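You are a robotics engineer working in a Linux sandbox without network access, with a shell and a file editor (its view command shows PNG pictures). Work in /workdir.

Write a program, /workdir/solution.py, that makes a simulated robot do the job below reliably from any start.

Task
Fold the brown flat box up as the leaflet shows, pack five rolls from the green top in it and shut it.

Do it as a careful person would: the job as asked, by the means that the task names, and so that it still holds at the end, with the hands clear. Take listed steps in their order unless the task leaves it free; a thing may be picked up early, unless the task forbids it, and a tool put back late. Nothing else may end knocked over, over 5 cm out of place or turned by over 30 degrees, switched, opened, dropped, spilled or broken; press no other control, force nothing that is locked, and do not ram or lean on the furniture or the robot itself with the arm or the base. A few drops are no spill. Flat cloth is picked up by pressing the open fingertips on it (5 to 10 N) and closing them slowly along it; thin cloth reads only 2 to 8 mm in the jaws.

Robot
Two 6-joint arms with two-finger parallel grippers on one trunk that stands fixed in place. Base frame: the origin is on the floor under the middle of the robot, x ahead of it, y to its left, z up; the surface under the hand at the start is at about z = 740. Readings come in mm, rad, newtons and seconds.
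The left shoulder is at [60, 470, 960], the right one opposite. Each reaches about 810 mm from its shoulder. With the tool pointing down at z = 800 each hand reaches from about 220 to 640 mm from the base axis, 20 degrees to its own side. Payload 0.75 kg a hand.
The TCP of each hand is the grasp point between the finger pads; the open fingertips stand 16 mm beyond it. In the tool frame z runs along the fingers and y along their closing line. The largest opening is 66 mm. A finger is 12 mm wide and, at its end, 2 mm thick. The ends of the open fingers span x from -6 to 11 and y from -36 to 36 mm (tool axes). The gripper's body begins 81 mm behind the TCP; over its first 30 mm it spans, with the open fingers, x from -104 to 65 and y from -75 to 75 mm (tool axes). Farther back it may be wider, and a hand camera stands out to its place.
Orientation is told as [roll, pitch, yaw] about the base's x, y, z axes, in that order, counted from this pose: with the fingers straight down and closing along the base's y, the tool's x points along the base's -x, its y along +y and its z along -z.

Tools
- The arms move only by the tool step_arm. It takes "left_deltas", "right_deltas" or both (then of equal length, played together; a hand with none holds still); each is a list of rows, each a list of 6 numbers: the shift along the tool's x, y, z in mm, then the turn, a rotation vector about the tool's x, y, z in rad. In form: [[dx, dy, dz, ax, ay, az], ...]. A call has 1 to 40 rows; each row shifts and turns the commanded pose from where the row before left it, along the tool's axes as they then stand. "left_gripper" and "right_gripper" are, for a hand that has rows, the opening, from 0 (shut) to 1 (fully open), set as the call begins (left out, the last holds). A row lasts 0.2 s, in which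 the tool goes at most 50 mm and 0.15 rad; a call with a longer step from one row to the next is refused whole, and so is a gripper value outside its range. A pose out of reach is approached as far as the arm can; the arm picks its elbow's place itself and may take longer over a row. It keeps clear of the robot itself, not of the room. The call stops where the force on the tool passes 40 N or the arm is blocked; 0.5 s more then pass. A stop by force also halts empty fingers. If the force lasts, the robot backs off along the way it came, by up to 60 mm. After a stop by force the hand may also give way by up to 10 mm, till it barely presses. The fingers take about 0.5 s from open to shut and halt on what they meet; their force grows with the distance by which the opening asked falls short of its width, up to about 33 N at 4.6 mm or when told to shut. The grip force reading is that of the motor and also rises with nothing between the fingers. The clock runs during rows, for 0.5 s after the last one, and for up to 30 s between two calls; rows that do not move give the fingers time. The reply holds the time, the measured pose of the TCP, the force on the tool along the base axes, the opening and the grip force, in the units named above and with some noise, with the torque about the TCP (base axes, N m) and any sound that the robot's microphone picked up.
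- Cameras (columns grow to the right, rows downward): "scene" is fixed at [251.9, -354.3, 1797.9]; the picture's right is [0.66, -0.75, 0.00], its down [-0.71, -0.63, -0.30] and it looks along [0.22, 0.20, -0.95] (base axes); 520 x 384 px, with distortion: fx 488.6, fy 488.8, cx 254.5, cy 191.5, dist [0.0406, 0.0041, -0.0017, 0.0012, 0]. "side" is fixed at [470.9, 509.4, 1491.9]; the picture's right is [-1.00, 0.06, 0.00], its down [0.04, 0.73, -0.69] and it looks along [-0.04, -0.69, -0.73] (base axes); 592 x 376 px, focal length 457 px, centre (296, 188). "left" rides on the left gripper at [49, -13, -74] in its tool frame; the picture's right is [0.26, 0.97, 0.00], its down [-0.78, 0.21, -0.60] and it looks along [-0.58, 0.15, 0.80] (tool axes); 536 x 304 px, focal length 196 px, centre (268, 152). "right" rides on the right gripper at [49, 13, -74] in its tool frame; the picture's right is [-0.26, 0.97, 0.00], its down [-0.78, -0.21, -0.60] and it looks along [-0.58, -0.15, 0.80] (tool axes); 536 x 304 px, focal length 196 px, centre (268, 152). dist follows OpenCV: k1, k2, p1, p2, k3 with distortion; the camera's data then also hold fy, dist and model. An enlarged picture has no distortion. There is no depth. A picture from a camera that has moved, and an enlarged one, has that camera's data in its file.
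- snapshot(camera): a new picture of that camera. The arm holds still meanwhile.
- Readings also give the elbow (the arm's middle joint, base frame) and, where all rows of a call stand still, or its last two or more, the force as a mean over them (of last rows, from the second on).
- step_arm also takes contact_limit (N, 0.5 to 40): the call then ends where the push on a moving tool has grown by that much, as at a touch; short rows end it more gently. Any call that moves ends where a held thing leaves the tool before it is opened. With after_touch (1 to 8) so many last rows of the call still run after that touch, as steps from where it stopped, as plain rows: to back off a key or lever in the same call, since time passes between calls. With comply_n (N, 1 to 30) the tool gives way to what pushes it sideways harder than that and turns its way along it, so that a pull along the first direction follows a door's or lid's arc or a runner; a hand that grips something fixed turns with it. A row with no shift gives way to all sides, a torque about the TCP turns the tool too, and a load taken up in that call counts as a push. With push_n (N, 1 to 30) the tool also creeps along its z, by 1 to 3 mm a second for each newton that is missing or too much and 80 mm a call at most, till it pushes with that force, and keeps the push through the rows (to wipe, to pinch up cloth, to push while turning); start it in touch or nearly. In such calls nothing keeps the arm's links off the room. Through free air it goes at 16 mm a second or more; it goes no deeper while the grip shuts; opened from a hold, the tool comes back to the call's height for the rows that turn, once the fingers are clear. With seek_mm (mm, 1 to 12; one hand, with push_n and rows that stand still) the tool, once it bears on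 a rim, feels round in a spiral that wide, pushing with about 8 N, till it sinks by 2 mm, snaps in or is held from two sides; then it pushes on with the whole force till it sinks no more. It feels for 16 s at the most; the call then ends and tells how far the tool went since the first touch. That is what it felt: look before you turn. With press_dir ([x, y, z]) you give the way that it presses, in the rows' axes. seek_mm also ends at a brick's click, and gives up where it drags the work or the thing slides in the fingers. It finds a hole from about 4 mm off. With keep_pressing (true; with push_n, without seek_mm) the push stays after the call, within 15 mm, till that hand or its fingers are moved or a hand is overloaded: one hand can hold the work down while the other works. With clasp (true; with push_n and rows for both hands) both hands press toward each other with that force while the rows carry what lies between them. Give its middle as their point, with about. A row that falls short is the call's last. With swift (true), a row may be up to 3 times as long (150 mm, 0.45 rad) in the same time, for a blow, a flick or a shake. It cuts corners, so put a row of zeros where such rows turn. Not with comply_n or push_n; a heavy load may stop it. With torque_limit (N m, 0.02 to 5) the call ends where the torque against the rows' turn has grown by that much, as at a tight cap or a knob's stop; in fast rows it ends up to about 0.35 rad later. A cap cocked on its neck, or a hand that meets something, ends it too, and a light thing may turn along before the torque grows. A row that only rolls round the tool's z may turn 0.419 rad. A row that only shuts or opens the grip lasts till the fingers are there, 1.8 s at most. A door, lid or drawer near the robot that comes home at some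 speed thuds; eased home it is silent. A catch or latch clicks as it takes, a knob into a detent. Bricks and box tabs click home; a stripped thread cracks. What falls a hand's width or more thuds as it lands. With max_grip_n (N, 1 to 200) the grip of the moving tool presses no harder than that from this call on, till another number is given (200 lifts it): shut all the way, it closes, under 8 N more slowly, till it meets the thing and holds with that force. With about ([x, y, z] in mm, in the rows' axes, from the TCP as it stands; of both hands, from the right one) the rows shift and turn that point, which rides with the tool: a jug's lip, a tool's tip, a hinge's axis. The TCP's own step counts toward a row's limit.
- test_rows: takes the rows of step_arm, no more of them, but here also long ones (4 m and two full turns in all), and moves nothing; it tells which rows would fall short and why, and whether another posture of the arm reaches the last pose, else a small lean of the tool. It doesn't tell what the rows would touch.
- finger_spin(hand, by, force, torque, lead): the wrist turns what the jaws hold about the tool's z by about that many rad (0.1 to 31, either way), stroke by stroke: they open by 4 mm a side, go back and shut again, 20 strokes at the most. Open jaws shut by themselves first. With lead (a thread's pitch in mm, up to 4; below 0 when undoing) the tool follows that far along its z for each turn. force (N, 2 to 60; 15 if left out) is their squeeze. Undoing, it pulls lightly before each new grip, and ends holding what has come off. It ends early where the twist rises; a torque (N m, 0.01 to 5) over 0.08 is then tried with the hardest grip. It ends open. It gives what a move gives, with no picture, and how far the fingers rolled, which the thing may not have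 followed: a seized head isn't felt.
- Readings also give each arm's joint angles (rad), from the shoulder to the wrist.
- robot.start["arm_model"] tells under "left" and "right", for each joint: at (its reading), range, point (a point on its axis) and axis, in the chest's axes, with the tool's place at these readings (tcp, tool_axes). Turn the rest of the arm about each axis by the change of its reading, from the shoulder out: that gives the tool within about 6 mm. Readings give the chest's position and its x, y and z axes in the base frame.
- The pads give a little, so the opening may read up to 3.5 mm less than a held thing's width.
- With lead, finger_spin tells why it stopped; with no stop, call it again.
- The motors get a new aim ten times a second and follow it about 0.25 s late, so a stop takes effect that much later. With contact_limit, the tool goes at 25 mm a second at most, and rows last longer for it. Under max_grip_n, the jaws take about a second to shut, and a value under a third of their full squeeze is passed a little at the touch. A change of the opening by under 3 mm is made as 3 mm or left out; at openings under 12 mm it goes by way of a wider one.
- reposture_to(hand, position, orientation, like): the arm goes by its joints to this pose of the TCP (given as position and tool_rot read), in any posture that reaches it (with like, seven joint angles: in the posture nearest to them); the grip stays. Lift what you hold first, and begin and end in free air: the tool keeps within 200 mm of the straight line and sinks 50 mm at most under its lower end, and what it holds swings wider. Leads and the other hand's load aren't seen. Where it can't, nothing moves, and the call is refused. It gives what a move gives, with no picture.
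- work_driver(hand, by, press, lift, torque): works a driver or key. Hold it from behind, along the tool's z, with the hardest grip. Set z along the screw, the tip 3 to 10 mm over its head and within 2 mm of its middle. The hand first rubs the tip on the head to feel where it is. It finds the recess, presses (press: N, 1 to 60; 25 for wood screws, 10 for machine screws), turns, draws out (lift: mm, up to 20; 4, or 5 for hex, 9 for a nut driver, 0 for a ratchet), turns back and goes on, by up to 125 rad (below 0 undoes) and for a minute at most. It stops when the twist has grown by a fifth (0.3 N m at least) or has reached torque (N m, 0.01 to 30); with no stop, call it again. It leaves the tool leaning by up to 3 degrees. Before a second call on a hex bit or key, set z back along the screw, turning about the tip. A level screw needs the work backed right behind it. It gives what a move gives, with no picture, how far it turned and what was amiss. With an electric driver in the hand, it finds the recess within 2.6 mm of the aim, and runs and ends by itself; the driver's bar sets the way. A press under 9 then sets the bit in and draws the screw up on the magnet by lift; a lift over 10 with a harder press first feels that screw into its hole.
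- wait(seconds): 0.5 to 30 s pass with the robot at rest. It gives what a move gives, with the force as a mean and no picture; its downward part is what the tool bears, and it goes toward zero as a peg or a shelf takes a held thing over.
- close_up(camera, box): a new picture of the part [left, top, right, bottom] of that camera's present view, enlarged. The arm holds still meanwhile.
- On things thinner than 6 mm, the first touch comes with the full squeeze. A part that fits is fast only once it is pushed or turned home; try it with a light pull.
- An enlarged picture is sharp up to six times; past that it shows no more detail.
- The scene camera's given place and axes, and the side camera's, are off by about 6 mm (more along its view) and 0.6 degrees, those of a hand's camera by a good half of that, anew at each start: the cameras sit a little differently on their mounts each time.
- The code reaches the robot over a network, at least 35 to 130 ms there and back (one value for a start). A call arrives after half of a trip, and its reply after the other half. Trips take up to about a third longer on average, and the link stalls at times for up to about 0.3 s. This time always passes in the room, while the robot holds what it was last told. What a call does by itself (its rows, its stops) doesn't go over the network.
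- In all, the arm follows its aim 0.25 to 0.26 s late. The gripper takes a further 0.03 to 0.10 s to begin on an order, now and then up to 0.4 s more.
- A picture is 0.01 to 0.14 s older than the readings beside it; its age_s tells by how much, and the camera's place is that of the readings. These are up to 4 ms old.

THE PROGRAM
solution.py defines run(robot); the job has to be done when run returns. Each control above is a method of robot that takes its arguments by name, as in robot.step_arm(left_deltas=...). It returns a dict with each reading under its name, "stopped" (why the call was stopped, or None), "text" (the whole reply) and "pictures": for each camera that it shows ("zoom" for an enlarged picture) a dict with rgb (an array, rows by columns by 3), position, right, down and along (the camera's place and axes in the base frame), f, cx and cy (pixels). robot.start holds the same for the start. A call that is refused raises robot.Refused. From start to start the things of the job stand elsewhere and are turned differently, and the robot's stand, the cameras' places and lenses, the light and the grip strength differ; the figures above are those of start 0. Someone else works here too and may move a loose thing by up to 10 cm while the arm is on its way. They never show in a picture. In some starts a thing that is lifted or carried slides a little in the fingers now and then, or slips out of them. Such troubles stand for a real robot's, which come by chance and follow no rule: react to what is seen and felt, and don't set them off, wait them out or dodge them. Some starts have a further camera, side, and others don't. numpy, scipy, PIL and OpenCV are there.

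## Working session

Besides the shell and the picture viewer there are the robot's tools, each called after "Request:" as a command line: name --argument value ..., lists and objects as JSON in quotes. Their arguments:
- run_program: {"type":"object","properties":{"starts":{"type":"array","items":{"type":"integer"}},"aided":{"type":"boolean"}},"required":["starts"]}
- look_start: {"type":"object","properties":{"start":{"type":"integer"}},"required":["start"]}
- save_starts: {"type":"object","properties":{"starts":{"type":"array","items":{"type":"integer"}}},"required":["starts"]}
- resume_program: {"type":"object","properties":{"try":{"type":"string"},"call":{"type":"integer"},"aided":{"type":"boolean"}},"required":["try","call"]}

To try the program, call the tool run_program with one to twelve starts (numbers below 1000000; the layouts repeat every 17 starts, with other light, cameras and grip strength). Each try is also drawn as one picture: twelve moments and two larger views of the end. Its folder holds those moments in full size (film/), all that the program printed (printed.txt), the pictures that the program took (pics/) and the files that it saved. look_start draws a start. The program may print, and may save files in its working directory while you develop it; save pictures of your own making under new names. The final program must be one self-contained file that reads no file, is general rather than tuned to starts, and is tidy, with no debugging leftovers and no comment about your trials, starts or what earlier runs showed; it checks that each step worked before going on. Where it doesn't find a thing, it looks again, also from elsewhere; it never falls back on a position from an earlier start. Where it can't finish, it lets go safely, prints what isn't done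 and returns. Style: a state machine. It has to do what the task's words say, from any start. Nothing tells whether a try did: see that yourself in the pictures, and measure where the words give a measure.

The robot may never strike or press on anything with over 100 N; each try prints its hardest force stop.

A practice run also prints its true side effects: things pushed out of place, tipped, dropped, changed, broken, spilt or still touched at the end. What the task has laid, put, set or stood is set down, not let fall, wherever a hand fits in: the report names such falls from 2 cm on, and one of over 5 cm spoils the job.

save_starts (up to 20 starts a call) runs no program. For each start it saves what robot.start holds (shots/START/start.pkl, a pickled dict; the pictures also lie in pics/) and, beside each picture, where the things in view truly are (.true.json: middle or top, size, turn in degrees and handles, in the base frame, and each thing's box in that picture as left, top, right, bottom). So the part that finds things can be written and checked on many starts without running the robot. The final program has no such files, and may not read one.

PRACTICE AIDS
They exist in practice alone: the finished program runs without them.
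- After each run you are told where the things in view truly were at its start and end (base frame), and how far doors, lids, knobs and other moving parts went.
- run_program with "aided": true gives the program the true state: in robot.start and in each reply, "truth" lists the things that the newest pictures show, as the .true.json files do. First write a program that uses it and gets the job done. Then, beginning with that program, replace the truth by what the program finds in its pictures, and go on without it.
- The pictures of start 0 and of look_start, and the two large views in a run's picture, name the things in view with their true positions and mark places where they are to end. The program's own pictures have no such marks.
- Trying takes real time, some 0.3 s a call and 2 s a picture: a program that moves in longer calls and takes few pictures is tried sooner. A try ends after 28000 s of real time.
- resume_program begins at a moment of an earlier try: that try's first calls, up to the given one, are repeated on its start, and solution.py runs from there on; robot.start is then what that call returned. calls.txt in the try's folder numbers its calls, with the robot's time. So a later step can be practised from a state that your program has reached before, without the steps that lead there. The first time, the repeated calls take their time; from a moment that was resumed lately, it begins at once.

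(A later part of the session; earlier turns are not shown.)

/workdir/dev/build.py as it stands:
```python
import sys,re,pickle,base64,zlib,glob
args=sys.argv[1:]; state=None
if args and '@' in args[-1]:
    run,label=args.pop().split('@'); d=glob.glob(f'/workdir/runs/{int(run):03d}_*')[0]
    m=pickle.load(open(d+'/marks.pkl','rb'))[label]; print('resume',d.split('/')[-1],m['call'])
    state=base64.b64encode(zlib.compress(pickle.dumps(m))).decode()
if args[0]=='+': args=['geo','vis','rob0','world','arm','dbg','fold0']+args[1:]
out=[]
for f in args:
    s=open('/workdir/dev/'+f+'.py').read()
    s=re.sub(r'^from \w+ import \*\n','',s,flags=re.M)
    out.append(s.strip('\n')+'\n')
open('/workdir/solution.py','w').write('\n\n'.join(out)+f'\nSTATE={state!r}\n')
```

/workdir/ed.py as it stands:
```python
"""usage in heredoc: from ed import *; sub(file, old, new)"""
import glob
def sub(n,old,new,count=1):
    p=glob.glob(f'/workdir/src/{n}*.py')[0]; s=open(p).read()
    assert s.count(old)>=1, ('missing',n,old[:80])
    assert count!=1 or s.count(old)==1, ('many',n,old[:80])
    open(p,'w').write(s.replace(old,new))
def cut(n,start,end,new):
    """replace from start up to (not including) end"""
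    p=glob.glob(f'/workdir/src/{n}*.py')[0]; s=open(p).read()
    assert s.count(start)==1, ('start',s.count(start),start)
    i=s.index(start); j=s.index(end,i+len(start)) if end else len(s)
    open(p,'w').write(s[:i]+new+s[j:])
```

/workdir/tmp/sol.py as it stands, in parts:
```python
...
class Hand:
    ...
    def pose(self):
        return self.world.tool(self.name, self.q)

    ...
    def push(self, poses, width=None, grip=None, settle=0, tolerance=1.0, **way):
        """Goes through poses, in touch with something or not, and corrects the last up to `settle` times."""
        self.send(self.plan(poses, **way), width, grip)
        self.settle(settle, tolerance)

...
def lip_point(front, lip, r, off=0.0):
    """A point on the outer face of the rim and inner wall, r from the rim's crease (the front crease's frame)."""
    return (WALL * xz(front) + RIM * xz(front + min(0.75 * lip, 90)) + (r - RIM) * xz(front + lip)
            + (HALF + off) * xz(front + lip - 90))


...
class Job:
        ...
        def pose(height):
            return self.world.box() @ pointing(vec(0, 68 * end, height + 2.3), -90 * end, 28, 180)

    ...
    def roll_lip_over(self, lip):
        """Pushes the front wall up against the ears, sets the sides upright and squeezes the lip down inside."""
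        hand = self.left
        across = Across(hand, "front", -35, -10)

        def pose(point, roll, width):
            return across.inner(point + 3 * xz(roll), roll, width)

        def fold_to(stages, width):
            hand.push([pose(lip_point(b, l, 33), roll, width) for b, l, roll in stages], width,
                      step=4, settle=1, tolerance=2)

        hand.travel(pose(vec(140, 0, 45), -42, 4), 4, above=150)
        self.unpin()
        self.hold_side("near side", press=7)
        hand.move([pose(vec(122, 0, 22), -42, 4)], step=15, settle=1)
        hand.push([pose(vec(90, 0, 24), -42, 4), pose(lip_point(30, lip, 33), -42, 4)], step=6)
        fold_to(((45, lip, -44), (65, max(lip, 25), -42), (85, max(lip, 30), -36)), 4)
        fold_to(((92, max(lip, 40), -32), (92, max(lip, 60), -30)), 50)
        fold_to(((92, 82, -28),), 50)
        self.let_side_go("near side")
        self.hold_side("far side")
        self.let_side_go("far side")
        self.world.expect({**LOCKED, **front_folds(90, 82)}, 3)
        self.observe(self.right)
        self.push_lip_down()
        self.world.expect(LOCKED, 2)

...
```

```bash
cd /workdir; for s in 13 11 16 3 9 12 5 7; do echo "## $s"; grep -E "push_lip_down|click_tabs|SEE right roll_lip|check_front" runs/082_start$s/log.txt | head -13 | sed -E 's/ (FBE|NBE)=[-0-9/]+//g; s/^([0-9]+) [0-9]+s [a-z_]+:[0-9]+ /\1 /; s/ front=(89|90|91)//; s/\[stopped.*//' | cut -c1-150; done
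```

```text
## 13
419 SEE right roll_lip_over:1493 ok clash 0.01 0.1s box 397 -89 -0.8 err [-5.2 -3.6  0.2] rim=62/56 inner=20/30 FS=86/91 FFE=90/94 NFE=90/100
420 L3 tip -32,69,48 miss 3,4,0 w40 g0 F-8,13,11 | FFE=103 FS=85 inner=33 NFE=101 NS=84 rim=60 box 402 -84 -1 
421 L3 tip -30,64,47 miss 5,-0,10 w40 g0 F-8,14,19 | FFE=103 FS=85 inner=42 NFE=101 NS=85 rim=56 box 404 -89 -1 
422 L3 tip -29,62,46 miss 6,-4,18 w36 g0 F-9,16,21 | FFE=100 FS=86 inner=61 NFE=99 NS=85 rim=48 box 405 -92 -1 
423 L3 tip -37,71,11 miss -2,4,-11 w31 g2 F-6,12,6 | FFE=90 FS=88 front=88 inner=78 NFE=90 NS=88 rim=77 box 402 -84 -1 
424 L3 tip -38,73,5 miss -3,5,-12 w30 g3 F-5,14,6 | FFE=91 FS=88 inner=84 NFE=91 NS=88 rim=74 box 401 -83 -1 
425 L3 tip -36,75,8 miss -1,2,-9 w31 g0 F-7,19,7 | FFE=90 FS=88 inner=94 NFE=90 NS=88 rim=70 box 400 -89 -2 
426 L3 tip -39,77,14 miss -4,-4,3 w11 g19 F7,-20,0 | FFE=90 FS=88 inner=111 NFE=90 NS=88 rim=69 box 399 -90 -1 UP 746 3 
427 L3 tip -39,77,15 miss -4,-4,3 w11 g20 F8,-18,-1 | FFE=90 FS=88 inner=111 NFE=90 NS=88 rim=69 box 399 -90 -1 UP 746 3 
428 L2 tip -38,82,11 miss -3,0,-0 w36 g1 F-1,2,0 | FFE=90 FS=87 inner=97 NFE=90 NS=87 rim=58 box 398 -79 -2 
429 L4 tip -42,80,19 miss -2,2,-4 w37 g4 F8,-16,-6 | FFE=89 FS=86 front=88 inner=92 NFE=89 NS=86 rim=53 box 393 -73 -2 UP 757 8 
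430 L1 tip -40,79,22 miss -0,1,-1 w37 g5 F-1,1,-7 | FFE=89 FS=86 front=88 inner=92 NFE=89 NS=86 rim=53 box 394 -75 -2 UP 758 7 
431 L3 tip -38,79,24 miss 2,0,1 w10 g1 F4,-7,-5 | back=-2 FFE=90 FS=88 inner=118 NFE=90 NS=88 rim=61 box 397 -86 -1 UP 764 10 
## 11
432 SEE right roll_lip_over:1493 ok clash 0.01 0.1s box 396 -78 -0.7 err [-3.1 -1.3 -0.7] rim=62/53 inner=20/37 NFE=90/95
433 L3 tip -35,67,46 miss -0,2,-1 w40 g1 F-8,11,10 | FFE=102 FS=86 inner=43 NFE=97 NS=84 rim=55 box 401 -75 0 
434 L3 tip -33,67,36 miss 2,2,0 w41 g1 F-5,9,10 | FFE=98 FS=87 inner=70 NFE=94 NS=84 rim=50 box 402 -77 0 
435 L3 tip -33,68,29 miss 2,3,1 w37 g2 F-5,11,11 | FFE=93 FS=85 inner=85 NFE=93 NS=85 rim=49 box 401 -76 0 
436 L3 tip -37,70,20 miss -2,3,-2 w30 g5 F0,-1,0 | FFE=89 FS=86 inner=101 NFE=89 NS=86 rim=49 box 400 -77 0 
438 L2 tip -41,72,9 miss -6,5,-12 w32 g3 F-6,12,7 | FFE=90 FS=86 inner=104 NFE=90 NS=86 rim=50 box 399 -73 0 
439 L3 tip -43,74,6 miss -8,5,-11 w29 g5 F-5,15,9 | FFE=90 FS=87 inner=108 NFE=90 NS=87 rim=50 box 398 -74 0 
440 L3 tip -42,73,11 miss -7,-1,-6 w33 g13 F-6,17,10 | FFE=91 FS=87 inner=108 NFE=91 NS=87 rim=48 box 398 -77 0 UP 743 1 
441 L3 tip -42,73,17 miss -7,-8,6 w10 g28 F4,-11,3 | FFE=90 FS=88 inner=122 NFE=90 NS=88 rim=57 box 397 -84 0 UP 746 3 
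442 L3 tip -42,73,17 miss -7,-8,6 w10 g28 F5,-11,4 | FFE=90 FS=88 inner=121 NFE=90 NS=88 rim=58 box 397 -84 0 UP 746 3 
443 L2 tip -41,76,17 miss -6,-5,6 w35 g4 F-4,5,2 | FFE=90 FS=86 inner=110 NFE=90 NS=86 rim=44 box 397 -73 -1 UP 744 2 
444 L4 tip -45,79,16 miss -5,1,-7 w36 g3 F7,-13,-7 | FFE=90 FS=86 inner=107 NFE=90 NS=86 rim=42 box 395 -64 -1 UP 747 2 
445 L1 tip -44,79,20 miss -4,1,-3 w36 g3 F5,-8,-8 | FFE=90 FS=86 inner=107 NFE=90 NS=86 rim=42 box 396 -65 -1 UP 750 3 
## 16
424 SEE right roll_lip_over:1493 ok clash 0.01 0.1s box 400 -88 -0.6 err [3.  2.7 1.4] rim=62/35 inner=20/59 FS=88/91 FFE=90/100 NS=85/81 NFE=90/97
425 L3 tip -35,67,48 miss 0,2,0 w40 g1 F-8,12,12 | FFE=95 FS=81 inner=67 NFE=97 NS=81 rim=32 box 397 -88 -1 
426 L3 tip -33,66,40 miss 2,1,4 w39 g3 F-5,11,14 | FFE=92 FS=82 inner=90 NFE=93 NS=82 rim=25 box 397 -89 -1 
427 L3 tip -32,66,34 miss 3,0,6 w37 g6 F-6,15,17 | FFE=92 FS=83 inner=99 NFE=92 NS=83 rim=26 box 397 -89 -1 
428 L3 tip -32,66,29 miss 3,-1,8 w34 g8 F-4,14,17 | FFE=92 FS=84 inner=107 NFE=92 NS=84 rim=31 box 397 -89 -1 
429 L3 tip -32,68,25 miss 3,-1,8 w31 g11 F-4,15,17 | FFE=91 FS=85 inner=111 NFE=91 NS=85 rim=36 box 397 -90 -1 
430 L3 tip -39,70,15 miss -4,-4,-2 w40 g28 F-6,18,12 | FFE=91 FS=84 inner=113 NFE=91 NS=84 rim=21 box 392 -85 -2 UP 746 3 
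431 L3 tip -39,73,14 miss -4,-8,2 w40 g27 F7,-22,0 | FFE=91 FS=84 inner=115 NFE=91 NS=84 rim=19 box 391 -82 -2 UP 745 3 
432 L3 tip -39,74,14 miss -4,-8,3 w39 g32 F1,-3,-2 | FFE=91 FS=85 inner=118 NFE=91 NS=85 rim=16 box 392 -82 -2 UP 745 3 
!!! SETBACK lock the inner wall does not come to the front wall push_lip_down:1511 <- roll_lip_over:1494 <- lock:1721
## 3
406 SEE right roll_lip_over:1493 ok clash 0.01 0.1s box 394 -86 -0.1 err [-3.3  0.4 -0.1] rim=62/69
407 L3 tip -34,70,43 miss 1,5,-4 w40 g0 F-8,14,6 | FFE=92 FS=88 inner=19 NFE=91 NS=88 rim=80 box 397 -82 0 
408 L3 tip -34,69,32 miss 1,5,-4 w38 g4 F-5,10,8 | FFE=91 FS=90 inner=23 NFE=90 NS=90 rim=97 box 397 -83 0 
409 L3 tip -34,68,30 miss 1,3,2 w38 g2 F5,-10,2 | FFE=91 FS=90 inner=28 NFE=90 NS=90 rim=98 box 397 -84 0 
411 L1 tip -39,70,19 miss -4,5,-9 w36 g2 F-6,12,8 | FFE=90 FS=90 inner=43 NFE=90 NS=90 rim=98 box 396 -83 0 
412 L3 tip -41,73,9 miss -6,6,-13 w31 g2 F-6,15,7 | FFE=90 FS=90 inner=57 NFE=90 NS=90 rim=98 box 395 -82 0 
413 L3 tip -41,72,8 miss -6,3,-8 w29 g10 F-6,20,12 | FFE=90 FS=90 inner=60 NFE=90 NS=90 rim=98 box 395 -83 0 
414 L3 tip -42,72,10 miss -7,-1,-6 w34 g16 F-2,6,10 | FFE=90 FS=90 inner=61 NFE=91 NS=90 rim=96 box 395 -85 0 UP 743 1 
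415 L3 tip -42,75,16 miss -7,-6,5 w10 g30 F1,-3,3 | FFE=90 FS=90 inner=108 NFE=90 NS=90 rim=72 box 395 -91 0 UP 746 3 
416 L3 tip -42,75,17 miss -7,-6,5 w10 g29 F-1,2,3 | FFE=90 FS=90 inner=108 NFE=90 NS=90 rim=72 box 395 -91 0 UP 746 3 
417 L2 tip -42,77,15 miss -7,-4,4 w36 g0 F4,-9,1 | FFE=90 FS=89 inner=101 NFE=90 NS=89 rim=78 box 395 -90 0 
418 L4 tip -45,81,17 miss -5,3,-6 w36 g0 F7,-16,-6 | FFE=90 FS=89 inner=101 NFE=90 NS=89 rim=78 box 395 -90 0 
419 L1 tip -44,79,20 miss -4,1,-3 w36 g0 F2,-6,-5 | FFE=90 FS=89 inner=101 NFE=90 NS=89 rim=78 box 395 -90 0 
## 9
418 SEE right roll_lip_over:1493 ok clash 0.01 0.1s box 396 -90 -1.8 err [ 2.4 -2.3  0.2] rim=62/75 inner=20/10
419 L4 tip -34,71,43 miss 1,6,-4 w40 g0 F-8,13,7 | FFE=90 FS=89 inner=11 NFE=90 NS=89 rim=91 box 394 -85 -2 
420 L3 tip -34,69,33 miss 1,4,-3 w40 g1 F-8,13,8 | FFE=90 FS=90 inner=20 NFE=90 NS=90 rim=97 box 394 -85 -2 
421 L3 tip -35,70,24 miss 0,4,-4 w37 g2 F-6,13,8 | FFE=90 FS=90 inner=38 NFE=90 NS=90 rim=98 box 394 -85 -2 
422 L3 tip -35,70,19 miss -0,3,-2 w31 g3 F4,-5,1 | FFE=90 FS=90 inner=50 NFE=90 NS=90 rim=98 box 394 -86 -2 
424 L2 tip -41,72,11 miss -6,5,-11 w31 g2 F-6,15,7 | FFE=90 FS=90 inner=56 NFE=90 NS=90 rim=98 box 392 -85 -2 
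425 L3 tip -42,70,10 miss -7,1,-7 w28 g20 F-6,18,11 | FFE=90 FS=90 inner=62 NFE=90 NS=90 rim=96 box 391 -88 -1 
426 L3 tip -42,67,19 miss -7,-6,2 w38 g23 F-7,21,16 | FFE=92 FS=90 inner=55 NFE=92 NS=90 rim=94 box 391 -86 -2 UP 747 4 
427 L3 tip -41,76,14 miss -6,-5,3 w18 g14 F7,-12,4 | FFE=91 FS=90 inner=104 NFE=91 NS=90 rim=70 box 392 -89 -2 UP 744 2 
428 L3 tip -41,77,14 miss -6,-4,2 w12 g22 F5,-10,3 | FFE=90 FS=90 inner=110 NFE=90 NS=90 rim=71 box 392 -92 -2 UP 744 2 
429 L2 tip -41,77,14 miss -6,-5,3 w36 g0 F-0,3,0 | FFE=90 FS=89 inner=102 NFE=90 NS=89 rim=77 box 392 -92 -2 
430 L4 tip -47,79,17 miss -7,1,-6 w36 g0 F8,-16,-7 | FFE=90 FS=89 inner=102 NFE=90 NS=89 rim=77 box 390 -90 -2 
431 L1 tip -44,78,20 miss -4,0,-4 w36 g0 F-2,3,-6 | FFE=90 FS=89 inner=102 NFE=90 NS=89 rim=77 box 390 -90 -2 
## 12
451 SEE right roll_lip_over:1493 ok clash 0.01 0.2s box 394 -78 -0.3 err [ 5.4 -0.4 -0.3] rim=62/80 inner=20/9
452 L2 tip -37,70,42 miss -2,5,-6 w40 g0 F-7,12,7 | FFE=91 FS=89 inner=10 NFE=91 NS=89 rim=91 box 390 -75 0 
453 L3 tip -36,68,33 miss -1,3,-3 w40 g0 F-5,11,10 | FFE=90 FS=90 inner=17 NFE=91 NS=90 rim=98 box 390 -75 -1 
454 L3 tip -35,68,27 miss 0,3,-1 w36 g2 F-5,12,11 | FFE=90 FS=90 inner=34 NFE=90 NS=90 rim=98 box 391 -76 -1 
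455 L3 tip -37,70,18 miss -2,3,-4 w31 g2 F0,-3,1 | FFE=90 FS=90 inner=50 NFE=90 NS=90 rim=98 box 390 -77 0 
457 L1 tip -41,72,11 miss -6,5,-10 w31 g2 F-4,12,8 | FFE=90 FS=90 inner=55 NFE=90 NS=90 rim=98 box 389 -75 0 
458 L3 tip -43,71,6 miss -8,2,-11 w30 g2 F-1,5,0 | FFE=90 FS=89 inner=68 NFE=90 NS=89 rim=91 box 388 -77 0 
460 L1 tip -42,72,5 miss -7,3,-12 w29 g0 F-3,14,7 | FFE=90 FS=89 inner=74 NFE=90 NS=89 rim=87 box 388 -78 0 
461 L3 tip -42,72,8 miss -7,-1,-8 w32 g6 F-4,15,8 | FFE=92 FS=89 inner=74 NFE=92 NS=89 rim=87 box 387 -78 0 
462 L3 tip -43,77,13 miss -8,-5,1 w12 g28 F3,-6,3 | FFE=90 FS=89 inner=111 NFE=90 NS=89 rim=69 box 386 -82 0 UP 743 1 
463 L3 tip -43,77,13 miss -8,-5,2 w12 g28 F-2,4,3 | FFE=90 FS=89 inner=111 NFE=90 NS=89 rim=69 box 386 -82 0 UP 744 1 
464 L2 tip -43,79,11 miss -8,-2,-1 w26 g2 F-3,10,0 | FFE=90 FS=88 inner=94 NFE=90 NS=88 rim=74 box 385 -76 -1 
465 L4 tip -47,80,16 miss -7,2,-7 w36 g2 F6,-15,-6 | FFE=89 FS=88 front=88 inner=80 NFE=89 NS=88 rim=70 box 383 -65 -2 UP 746 1 
## 5
423 SEE right roll_lip_over:1493 ok clash 0.01 0.1s box 398 -79 -0.7 err [ 0.1 -3.1 -0.7] rim=62/69 inner=20/14
424 L3 tip -37,68,44 miss -2,3,-4 w41 g1 F-7,9,7 | FFE=93 FS=88 inner=14 NFE=93 NS=89 rim=86 box 398 -76 0 
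425 L3 tip -37,67,35 miss -2,3,-1 w39 g1 F-6,9,10 | FFE=92 FS=90 inner=21 NFE=92 NS=90 rim=98 box 398 -76 0 
426 L3 tip -38,67,24 miss -3,1,-4 w36 g1 F-5,9,7 | FFE=92 FS=90 inner=41 NFE=92 NS=90 rim=98 box 398 -76 0 
427 L3 tip -40,70,13 miss -5,3,-8 w31 g2 F-5,11,6 | FFE=91 FS=90 inner=54 NFE=91 NS=90 rim=98 box 397 -72 0 
428 L3 tip -40,72,8 miss -5,3,-8 w30 g3 F-5,14,7 | FFE=90 FS=90 inner=61 NFE=90 NS=90 rim=98 box 397 -72 0 
429 L3 tip -40,73,11 miss -5,0,-6 w34 g10 F-3,11,8 | FFE=90 FS=90 inner=64 NFE=90 NS=90 rim=94 box 398 -72 0 UP 743 1 
430 L3 tip -39,78,13 miss -4,-4,2 w16 g12 F4,-10,-1 | FFE=91 FS=90 inner=108 NFE=91 NS=90 rim=69 box 397 -75 -1 UP 744 2 
431 L3 tip -39,78,15 miss -4,-4,4 w12 g21 F5,-12,0 | FFE=90 FS=90 inner=110 NFE=90 NS=90 rim=70 box 397 -76 -1 UP 745 3 
432 L2 tip -38,77,16 miss -3,-4,5 w36 g0 F-2,5,0 | FFE=90 FS=89 inner=109 NFE=90 NS=90 rim=70 box 397 -76 -1 
433 L4 tip -44,79,22 miss -4,1,-1 w36 g0 F6,-13,-6 | FFE=90 FS=89 inner=109 NFE=90 NS=90 rim=70 box 396 -76 -1 
434 L1 tip -41,78,23 miss -1,0,-1 w36 g0 F6,-12,-5 | FFE=90 FS=89 inner=109 NFE=90 NS=90 rim=70 box 396 -76 -1 
435 L3 tip -40,79,23 miss -0,0,-0 w9 g22 F5,-13,-0 | FFE=90 FS=89 inner=109 NFE=90 NS=90 rim=70 box 397 -74 0 UP 745 2 
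## 7
423 SEE right roll_lip_over:1493 ok clash 0.01 0.1s box 396 -82 -1.1 err [-3.7 -5.8 -0.1] NFE=90/97
424 L3 tip -34,66,46 miss 1,2,-1 w40 g1 F-8,12,10 | FFE=95 FS=86 inner=26 NFE=98 NS=86 rim=69 box 401 -75 -1 
425 L3 tip -34,67,34 miss 1,3,-2 w41 g0 F-6,9,8 | FFE=94 FS=88 inner=45 NFE=94 NS=88 rim=75 box 401 -75 -1 
426 L3 tip -35,68,23 miss -0,3,-5 w36 g1 F-5,10,5 | FFE=92 FS=90 inner=44 NFE=92 NS=90 rim=93 box 401 -74 -1 
427 L3 tip -36,70,19 miss -1,3,-3 w30 g3 F-0,1,0 | FFE=90 FS=90 inner=52 NFE=90 NS=90 rim=97 box 401 -75 -1 
429 L1 tip -40,73,11 miss -5,6,-11 w32 g2 F-6,14,6 | FFE=90 FS=90 inner=56 NFE=90 NS=90 rim=97 box 400 -71 -1 
430 L3 tip -41,73,8 miss -6,4,-9 w27 g14 F1,-4,2 | FFE=90 FS=90 inner=64 NFE=90 NS=90 rim=96 box 399 -74 -1 
432 L2 tip -43,73,5 miss -8,4,-12 w30 g1 F-4,10,5 | FFE=90 FS=89 inner=68 NFE=90 NS=89 rim=92 box 398 -74 -1 
433 L3 tip -42,74,9 miss -7,1,-7 w34 g10 F-7,19,7 | FFE=91 FS=90 inner=68 NFE=91 NS=90 rim=92 box 399 -75 -1 UP 743 1 
434 L3 tip -41,79,8 miss -6,-3,-3 w14 g16 F6,-14,0 | FFE=90 FS=89 inner=110 NFE=90 NS=89 rim=70 box 400 -80 -1 
435 L3 tip -41,79,8 miss -6,-3,-3 w14 g21 F6,-17,-1 | FFE=90 FS=89 inner=110 NFE=90 NS=89 rim=71 box 400 -80 -1 
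436 L2 tip -41,80,8 miss -6,-1,-4 w36 g0 F5,-12,0 | FFE=90 FS=89 inner=109 NFE=90 NS=89 rim=70 box 400 -79 -1 
437 L4 tip -41,80,16 miss -1,2,-7 w36 g0 F6,-14,-5 | FFE=90 FS=89 inner=109 NFE=90 NS=89 rim=70 box 400 -79 -1 
```

```bash
cd /workdir; for s in 13 11 16 7 3 9 12 5; do echo "## $s"; sed -n '/MARK front_wall/,/SEE right roll_lip/p' runs/082_start$s/log.txt | grep -E "look_at_front:[0-9]+ L|lift_front:[0-9]+ L[123][0-9]|fold_to|let_side_go:[0-9]+ R[23]|hold_side:[0-9]+ R3 tip -?10" | head -14 | sed -E 's/ (FBE|NBE)=[-0-9/]+//g; s/^([0-9]+) [0-9]+s ([a-z_]+):[0-9]+ .*\|/\1 \2/; s/box.*//' | awk 'NR==1||NR>=4' | cut -c1-100 | paste - - ; done
```

```text
## 13
384 look_at_front FS=62 inner=12 NFE=87 NS=69 rim=12 	391 look_at_front front=43 inner=14 NFE=88 NS=69 rim=14 
398 hold_side front=42 inner=14 NFE=88 NS=92 rim=14 	399 hold_side front=42 inner=14 NFE=88 NS=92 rim=14 
403 fold_to FFE=91 front=85 inner=14 NFE=90 NS=92 rim=16 	404 fold_to FFE=91 front=86 inner=14 NFE=90 NS=92 rim=16 
405 fold_to FFE=108 FS=65 front=90 inner=29 NFE=90 NS=92 rim=33 	406 fold_to FFE=110 FS=65 front=90 inner=29 NFE=90 NS=92 rim=35 
407 fold_to FFE=120 FS=70 front=91 inner=30 NFE=90 NS=92 rim=46 	408 fold_to FFE=121 FS=71 front=91 inner=30 NFE=90 NS=92 rim=47 
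411 let_side_go FFE=124 FS=72 front=91 inner=30 NFE=110 NS=91 rim=49 	415 hold_side FFE=94 FS=92 front=91 inner=30 NFE=99 NS=83 rim=55 
## 11
397 look_at_front FS=65 inner=15 NFE=88 NS=70 rim=11 	404 look_at_front FS=65 front=42 inner=17 NFE=88 rim=13 
411 hold_side FFE=89 front=42 inner=17 NFE=88 NS=92 rim=13 	412 hold_side FFE=89 front=42 inner=17 NFE=88 NS=92 rim=13 
416 fold_to FFE=91 FS=65 front=87 inner=18 NFE=90 NS=92 rim=14 	417 fold_to FFE=92 front=88 inner=19 NFE=90 NS=92 rim=15 
418 fold_to FFE=107 FS=67 front=90 inner=35 NFE=90 NS=92 rim=29 	419 fold_to FFE=108 FS=67 front=90 inner=35 NFE=90 NS=92 rim=29 
420 fold_to FFE=115 FS=70 front=91 inner=37 NFE=90 NS=92 rim=38 	421 fold_to FFE=116 FS=70 front=91 inner=37 NFE=90 NS=92 rim=39 
424 let_side_go FFE=118 FS=72 front=91 inner=38 NFE=95 NS=92 rim=40 	428 hold_side FFE=91 FS=92 front=90 inner=38 NFE=94 NS=84 rim=50 
## 16
389 look_at_front FS=67 inner=22 NFE=88 NS=68 rim=5 	395 lift_front FS=67 front=44 inner=23 NS=68 rim=7 
396 look_at_front FS=67 front=44 inner=23 NFE=88 NS=68 rim=7 	403 hold_side front=43 inner=23 NFE=88 NS=92 rim=7 
404 hold_side front=43 inner=23 NFE=88 NS=92 rim=7 	408 fold_to FFE=89 FS=67 front=87 inner=24 NFE=90 NS=92 rim=8 
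409 fold_to FFE=90 front=87 inner=24 NFE=90 NS=92 rim=8 	410 fold_to FFE=104 FS=69 front=90 inner=46 NFE=90 NS=92 rim=20 
411 fold_to FFE=105 FS=69 front=91 inner=46 NFE=90 NS=92 rim=21 	412 fold_to FFE=108 FS=71 front=91 inner=47 NFE=90 NS=92 rim=26 
413 fold_to FFE=110 FS=71 front=91 inner=47 NFE=90 NS=92 rim=28 	416 let_side_go FFE=113 FS=73 front=91 inner=49 NFE=117 NS=91 rim=30 
## 7
388 look_at_front FS=68 inner=8 NFE=88 NS=69 rim=16 	394 lift_front FS=68 front=42 inner=10 NS=69 rim=19 
395 look_at_front FS=68 front=42 inner=10 NFE=88 rim=19 	402 hold_side front=42 inner=10 NFE=88 NS=92 rim=19 
403 hold_side front=42 inner=10 NFE=88 NS=92 rim=19 	407 fold_to FFE=88 front=85 inner=11 NFE=90 NS=92 rim=21 
408 fold_to FFE=89 front=85 inner=11 NFE=90 NS=92 rim=22 	409 fold_to FFE=106 FS=69 front=90 inner=21 NFE=90 NS=92 rim=38 
410 fold_to FFE=108 FS=70 front=90 inner=22 NFE=90 NS=92 rim=41 	411 fold_to FFE=117 FS=74 front=91 inner=23 NFE=90 NS=92 rim=53 
412 fold_to FFE=118 FS=75 front=91 inner=23 NFE=90 NS=92 rim=54 	415 let_side_go FFE=119 FS=76 front=91 inner=23 NFE=99 NS=91 rim=55 
## 3
371 look_at_front FS=71 inner=7 NFE=88 NS=69 rim=15 	377 lift_front FS=71 front=44 inner=9 NS=69 rim=18 
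378 look_at_front FS=71 front=44 inner=9 NFE=88 NS=69 rim=18 	385 hold_side FFE=90 front=44 inner=9 NFE=88 NS=92 rim=18 
386 hold_side FFE=90 front=44 inner=9 NFE=88 NS=92 rim=18 	390 fold_to FFE=90 FS=71 front=85 inner=9 NFE=90 NS=92 rim=20 
391 fold_to FFE=90 FS=71 front=86 inner=9 NFE=90 NS=92 rim=20 	392 fold_to FFE=103 FS=73 front=90 inner=20 NFE=90 NS=92 rim=39 
393 fold_to FFE=104 FS=73 front=90 inner=20 NFE=90 NS=92 rim=40 	394 fold_to FFE=112 FS=77 front=90 inner=21 NFE=90 NS=92 rim=54 
395 fold_to FFE=112 FS=78 front=90 inner=21 NFE=90 NS=92 rim=56 	398 let_side_go FFE=113 FS=78 front=90 inner=21 NFE=91 NS=92 rim=57 
## 9
384 look_at_front FS=69 inner=-1 NFE=89 rim=20 	390 lift_front FS=69 front=43 inner=2 NS=67 rim=23 
391 look_at_front FS=69 front=43 inner=1 NFE=89 rim=23 	398 hold_side front=41 inner=1 NFE=89 NS=92 rim=22 
399 hold_side front=41 inner=1 NFE=89 NS=92 rim=22 	403 fold_to FFE=89 FS=69 front=85 inner=2 NFE=90 NS=92 rim=25 
404 fold_to FFE=89 FS=69 front=86 inner=2 NFE=90 NS=92 rim=25 	405 fold_to FFE=108 FS=71 front=90 inner=10 NFE=90 NS=92 rim=49 
406 fold_to FFE=108 FS=71 front=90 inner=10 NFE=90 NS=92 rim=50 	407 fold_to FFE=118 FS=76 front=91 inner=11 NFE=90 NS=92 rim=64 
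408 fold_to FFE=121 FS=78 front=90 inner=13 NFE=90 NS=92 rim=66 	411 let_side_go FFE=121 FS=78 front=90 inner=13 NFE=90 NS=92 rim=67 
## 12
416 look_at_front FS=65 inner=-1 NFE=89 NS=75 rim=18 	422 lift_front FS=65 front=44 inner=1 NS=75 rim=20 
423 look_at_front FS=65 front=44 inner=1 NFE=89 NS=75 rim=20 	430 hold_side FFE=88 front=43 inner=1 NFE=89 NS=92 rim=20 
431 hold_side FFE=88 front=43 inner=1 NFE=89 NS=92 rim=20 	435 fold_to FFE=90 FS=65 front=86 inner=2 NFE=90 NS=92 rim=23 
436 fold_to FFE=92 front=87 inner=2 NFE=90 NS=92 rim=23 	437 fold_to FFE=110 FS=66 front=90 inner=11 NFE=90 NS=92 rim=47 
438 fold_to FFE=110 FS=66 front=90 inner=11 NFE=90 NS=92 rim=48 	439 fold_to FFE=123 FS=72 front=91 inner=11 NFE=90 NS=92 rim=64 
440 fold_to FFE=124 FS=73 front=90 inner=11 NFE=90 NS=92 rim=65 	443 let_side_go FFE=126 FS=74 front=90 inner=11 NFE=90 NS=92 rim=66 
## 5
388 look_at_front FS=71 inner=3 NFE=90 NS=75 rim=16 	394 lift_front FS=71 front=43 inner=5 NS=75 rim=20 
395 look_at_front FS=71 front=43 inner=5 NFE=90 NS=75 rim=20 	402 hold_side front=43 inner=5 NFE=90 NS=92 rim=20 
403 hold_side front=43 inner=5 NFE=90 NS=92 rim=20 	407 fold_to FFE=90 front=85 inner=5 NFE=90 NS=92 rim=22 
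408 fold_to FFE=90 front=86 inner=5 NFE=90 NS=92 rim=22 	409 fold_to FFE=106 FS=72 front=90 inner=14 NFE=90 NS=92 rim=45 
410 fold_to FFE=107 FS=73 front=90 inner=14 NFE=90 NS=92 rim=48 	411 fold_to FFE=116 FS=78 front=91 inner=14 NFE=90 NS=92 rim=63 
412 fold_to FFE=118 FS=80 front=91 inner=15 NFE=90 NS=92 rim=65 	415 let_side_go FFE=118 FS=80 front=90 inner=15 NFE=90 NS=92 rim=65 
```

```bash
cd /workdir; cp -r src src_082; cat build.py | head -60; python3 - <<'E'
from ed import *
sub(6,'''        def fold_to(stages, width):
            hand.push([pose(lip_point(b, l, 33), roll, width) for b, l, roll in stages], width,
                      step=4, settle=1, tolerance=2)
''','''        def fold_to(stages, width, r=21, press=0):
            hand.push([pose(lip_point(b, l, r), roll, width) for b, l, roll in stages], width,
                      step=4, settle=1, tolerance=2, press=press, at=-across.side * width / 2)
''')
sub(6,"pose(lip_point(30, lip, 33), -42, 4)], step=6)","pose(lip_point(30, lip, 21), -42, 4)], step=6)")
sub(6,'''        fold_to(((92, max(lip, 40), -32), (92, max(lip, 60), -30)), 50)
        fold_to(((92, 82, -28),), 50)
''','''        fold_to(((92, max(lip, 40), -32), (92, max(lip, 60), -30)), 50, press=4)
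        fold_to(((92, 88, -28),), 50, press=8)
        fold_to(((92, 85, -28),), 50, 34, 3)
''')
E
./build.py dev 082/16@lock.397 082/13@lock.392 082/11@lock.405 setbacks=0 stop=lid_flaps
```

```text
#!/usr/bin/env python3
"""build.py final | dev [RUN@label] [K=V ...]"""
import sys,glob,pickle,base64,zlib,os
args=sys.argv[1:]
parts=[open(f).read().strip('\n') for f in sorted(glob.glob('/workdir/src/[0-9]_*.py'))]
src='\n\n\n'.join(parts)+'\n'
open('/workdir/tmp/sol.py','w').write(src)
if not args: sys.exit()
if args[0]=='dev':
    state=None; opts={}; ms=[]
    for a in args[1:]:
        if '=' in a: k,v=a.split('=',1); opts[k]=v
        elif '@' in a:
            run,label=a.split('@'); run,_,st=run.partition('/'); d=glob.glob(f'/workdir/runs/{int(run):03d}_'+(f'start{st}' if st else '*'))[0]
            marks=pickle.load(open(d+'/marks.pkl','rb'))
            key=[k for k in marks if k==label] or [k for k in marks if k.startswith(label)]
            m=marks[key[0]]; print('resume',d.split('/')[-1],key[0],m['call'])
            ms.append(m); state=base64.b64encode(zlib.compress(pickle.dumps(ms))).decode()
    src+=f'\n\nSTATE={state!r}\nOPTS={opts!r}\n'+open('/workdir/src/dev.py').read()
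    if 'extra' in opts: src+='\n\n'+open('/workdir/src/'+opts['extra']+'.py').read()
open('/workdir/solution.py','w').write(src)
resume 082_start16 lock.397 397
resume 082_start13 lock.392 392
resume 082_start11 lock.405 405
```

Request:
resume_program --try "082_start16" --call 397 --aided true

```text
start 16: the program ran to its end; ended at 697 s after 36 calls; force stops 1, the hardest at 40 N; side effects: band box inner is still touched; picture: runs/083_start16/film.png
truly, at the start (base frame, mm): brown flat box middle [516.0, -298.0, 741.0], turned 171.0 degrees; roll middle [463.0, 67.0, 750.0], turned 26.0 degrees; brown flat box inside top [516.0, -299.0, 743.0], turned 171.0 degrees; roll middle [454.0, -17.0, 750.0], turned 19.0 degrees; roll middle [366.0, -48.0, 750.0], turned -107.0 degrees; roll middle [370.0, 103.0, 750.0], turned -11.0 degrees; roll middle [561.0, 12.0, 750.0], turned 140.0 degrees; brown flat box right side middle [385.0, -277.0, 741.0], turned to 0.0 degrees (shut 90.0, open 0.0); brown flat box right front ear middle [402.0, -171.0, 741.0], turned to -0.0 degrees (shut 90.0, open 0.0); brown flat box right back ear middle [368.0, -383.0, 741.0], turned to 0.0 degrees (shut 90.0, open 0.0); brown flat box front wall middle [533.0, -191.0, 741.0], turned to -0.0 degrees (shut 90.0, open 0.0); brown flat box wall top middle [538.0, -161.0, 741.0], turned to -0.0 degrees (shut 90.0, open 0.0); brown flat box inner wall middle [543.0, -132.0, 741.0], turned to -0.0 degrees (shut 90.0, open 0.0); brown flat box back wall middle [499.0, -405.0, 741.0], turned to -0.0 degrees (shut 90.0, open 0.0); brown flat box right lid wing middle [362.0, -490.0, 741.0], turned to 0.0 degrees (shut 90.0, open 0.0); brown flat box left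 side middle [648.0, -319.0, 741.0], turned to 0.0 degrees (shut 90.0, open 0.0)
truly, at the end (base frame, mm): brown flat box middle [405.0, -122.0, 741.0], turned 178.0 degrees; roll middle [330.0, 211.0, 750.0], turned -5.0 degrees; brown flat box inside top [405.0, -124.0, 743.0], turned 178.0 degrees; roll middle [394.0, 211.0, 750.0], turned 33.0 degrees; roll middle [457.0, 209.0, 750.0], turned 139.0 degrees; roll middle [526.0, 206.0, 750.0], turned 40.0 degrees; roll middle [593.0, 207.0, 750.0], turned -75.0 degrees; brown flat box wall top middle [408.0, -45.0, 797.0], turned to 44.9 degrees (shut 90.0, open 0.0); brown flat box inner wall middle [407.0, -72.0, 794.0], turned to 54.4 degrees (shut 90.0, open 0.0); brown flat box right front ear middle [327.0, -46.0, 771.0], turned to 100.6 degrees (shut 90.0, open 0.0); brown flat box front wall middle [408.0, -41.0, 768.0], turned to 91.3 degrees (shut 90.0, open 0.0); brown flat box left side middle [515.0, -126.0, 768.0], turned to 83.5 degrees (shut 90.0, open 0.0); brown flat box left front ear middle [489.0, -52.0, 771.0], turned to 100.3 degrees (shut 90.0, open 0.0); brown flat box left back ear middle [483.0, -204.0, 771.0], turned to 89.8 degrees (shut 90.0, open 0.0); brown flat box right side middle [296.0, -118.0, 768.0], turned to 83.6 degrees (shut 90.0, open 0.0); brown flat box right back ear middle [322.0, -197.0, 771.0], turned to 90.0 degrees (shut 90.0, open 0.0)
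truly, parts that move: brown flat box right side turns from 90 (shut) to 0 (open) degrees: 0 at the start, 0 to 141.1 on the way, 83.6 at the end; brown flat box right front ear turns from 90 (shut) to 0 (open) degrees: -0 at the start, -13.5 to 168.2 on the way, 100.6 at the end; brown flat box right back ear turns from 90 (shut) to 0 (open) degrees: 0 at the start, -13.5 to 170.6 on the way, 90 at the end; brown flat box front wall turns from 90 (shut) to 0 (open) degrees: -0 at the start, -0.7 to 93.4 on the way, 91.3 at the end; brown flat box wall top turns from 90 (shut) to 0 (open) degrees: -0 at the start, -0.1 to 45.8 on the way, 44.9 at the end; brown flat box inner wall turns from 90 (shut) to 0 (open) degrees: -0 at the start, -0.1 to 54.5 on the way, 54.4 at the end; brown flat box back wall turns from 90 (shut) to 0 (open) degrees: -0 at the start, -0 to 2 on the way, 0 at the end; brown flat box right lid wing turns from 90 (shut) to 0 (open) degrees: 0 at the start, 0 to 0.1 on the way, 0.1 at the end
```

Request:
resume_program --try "082_start13" --call 392 --aided true

```text
start 13: the program ran to its end; ended at 682 s after 30 calls; force stops 1, the hardest at 40 N; side effects: band box inner is still touched; picture: runs/084_start13/film.png
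truly, at the start (base frame, mm): brown flat box middle [479.0, -197.0, 741.0], turned 167.0 degrees; roll middle [503.0, 81.0, 750.0], turned 87.0 degrees; brown flat box inside top [478.0, -199.0, 743.0], turned 167.0 degrees; roll middle [321.0, 63.0, 750.0], turned -100.0 degrees; roll middle [521.0, 210.0, 750.0], turned 50.0 degrees; roll middle [374.0, 164.0, 750.0], turned -63.0 degrees; roll middle [406.0, 54.0, 750.0], turned 21.0 degrees; brown flat box right side middle [349.0, -168.0, 741.0], turned to 0.0 degrees (shut 90.0, open 0.0); brown flat box right front ear middle [372.0, -63.0, 741.0], turned to -0.0 degrees (shut 90.0, open 0.0); brown flat box front wall middle [502.0, -92.0, 741.0], turned to -0.0 degrees (shut 90.0, open 0.0); brown flat box wall top middle [509.0, -63.0, 741.0], turned to -0.0 degrees (shut 90.0, open 0.0); brown flat box inner wall middle [515.0, -34.0, 741.0], turned to -0.0 degrees (shut 90.0, open 0.0); brown flat box right back ear middle [325.0, -273.0, 741.0], turned to 0.0 degrees (shut 90.0, open 0.0); brown flat box back wall middle [455.0, -303.0, 741.0], turned to -0.0 degrees (shut 90.0, open 0.0); brown flat box left side middle [609.0, -227.0, 741.0], turned to 0.0 degrees (shut 90.0, open 0.0); brown flat box left front ear middle [632.0, -122.0, 741.0], turned to -0.0 degrees (shut 90.0, open 0.0)
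truly, at the end (base frame, mm): brown flat box middle [400.0, -102.0, 741.0], turned 178.0 degrees; roll middle [288.0, 211.0, 750.0], turned -68.0 degrees; brown flat box inside top [400.0, -103.0, 743.0], turned 178.0 degrees; roll middle [355.0, 207.0, 750.0], turned 122.0 degrees; roll middle [421.0, 208.0, 750.0], turned -79.0 degrees; roll middle [585.0, 210.0, 750.0], turned 46.0 degrees; roll middle [521.0, 210.0, 750.0], turned 50.0 degrees; brown flat box wall top middle [403.0, -23.0, 797.0], turned to 55.8 degrees (shut 90.0, open 0.0); brown flat box front wall middle [403.0, -20.0, 768.0], turned to 90.0 degrees (shut 90.0, open 0.0); brown flat box inner wall middle [402.0, -51.0, 803.0], turned to 24.9 degrees (shut 90.0, open 0.0); brown flat box right front ear middle [321.0, -26.0, 772.0], turned to 98.8 degrees (shut 90.0, open 0.0); brown flat box left side middle [509.0, -104.0, 768.0], turned to 86.1 degrees (shut 90.0, open 0.0); brown flat box left back ear middle [477.0, -182.0, 770.0], turned to 89.8 degrees (shut 90.0, open 0.0); brown flat box left front ear middle [482.0, -27.0, 770.0], turned to 92.2 degrees (shut 90.0, open 0.0); brown flat box right side middle [291.0, -99.0, 768.0], turned to 82.5 degrees (shut 90.0, open 0.0); brown flat box back wall middle [398.0, -210.0, 741.0], turned to 0.0 degrees (shut 90.0, open 0.0)
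truly, parts that move: brown flat box right side turns from 90 (shut) to 0 (open) degrees: 0 at the start, 0 to 137.7 on the way, 82.5 at the end; brown flat box right front ear turns from 90 (shut) to 0 (open) degrees: -0 at the start, -6.5 to 166.3 on the way, 98.8 at the end; brown flat box front wall turns from 90 (shut) to 0 (open) degrees: -0 at the start, -0.7 to 91.2 on the way, 90 at the end; brown flat box wall top turns from 90 (shut) to 0 (open) degrees: -0 at the start, -0.1 to 56.8 on the way, 55.8 at the end; brown flat box inner wall turns from 90 (shut) to 0 (open) degrees: -0 at the start, -0.1 to 33.4 on the way, 24.9 at the end; brown flat box right back ear turns from 90 (shut) to 0 (open) degrees: 0 at the start, -6.4 to 167.2 on the way, 87.9 at the end; brown flat box back wall turns from 90 (shut) to 0 (open) degrees: -0 at the start, -0 to 2.5 on the way, 0 at the end; brown flat box left side turns from 90 (shut) to 0 (open) degrees: 0 at the start, 0 to 142.3 on the way, 86.1 at the end
```

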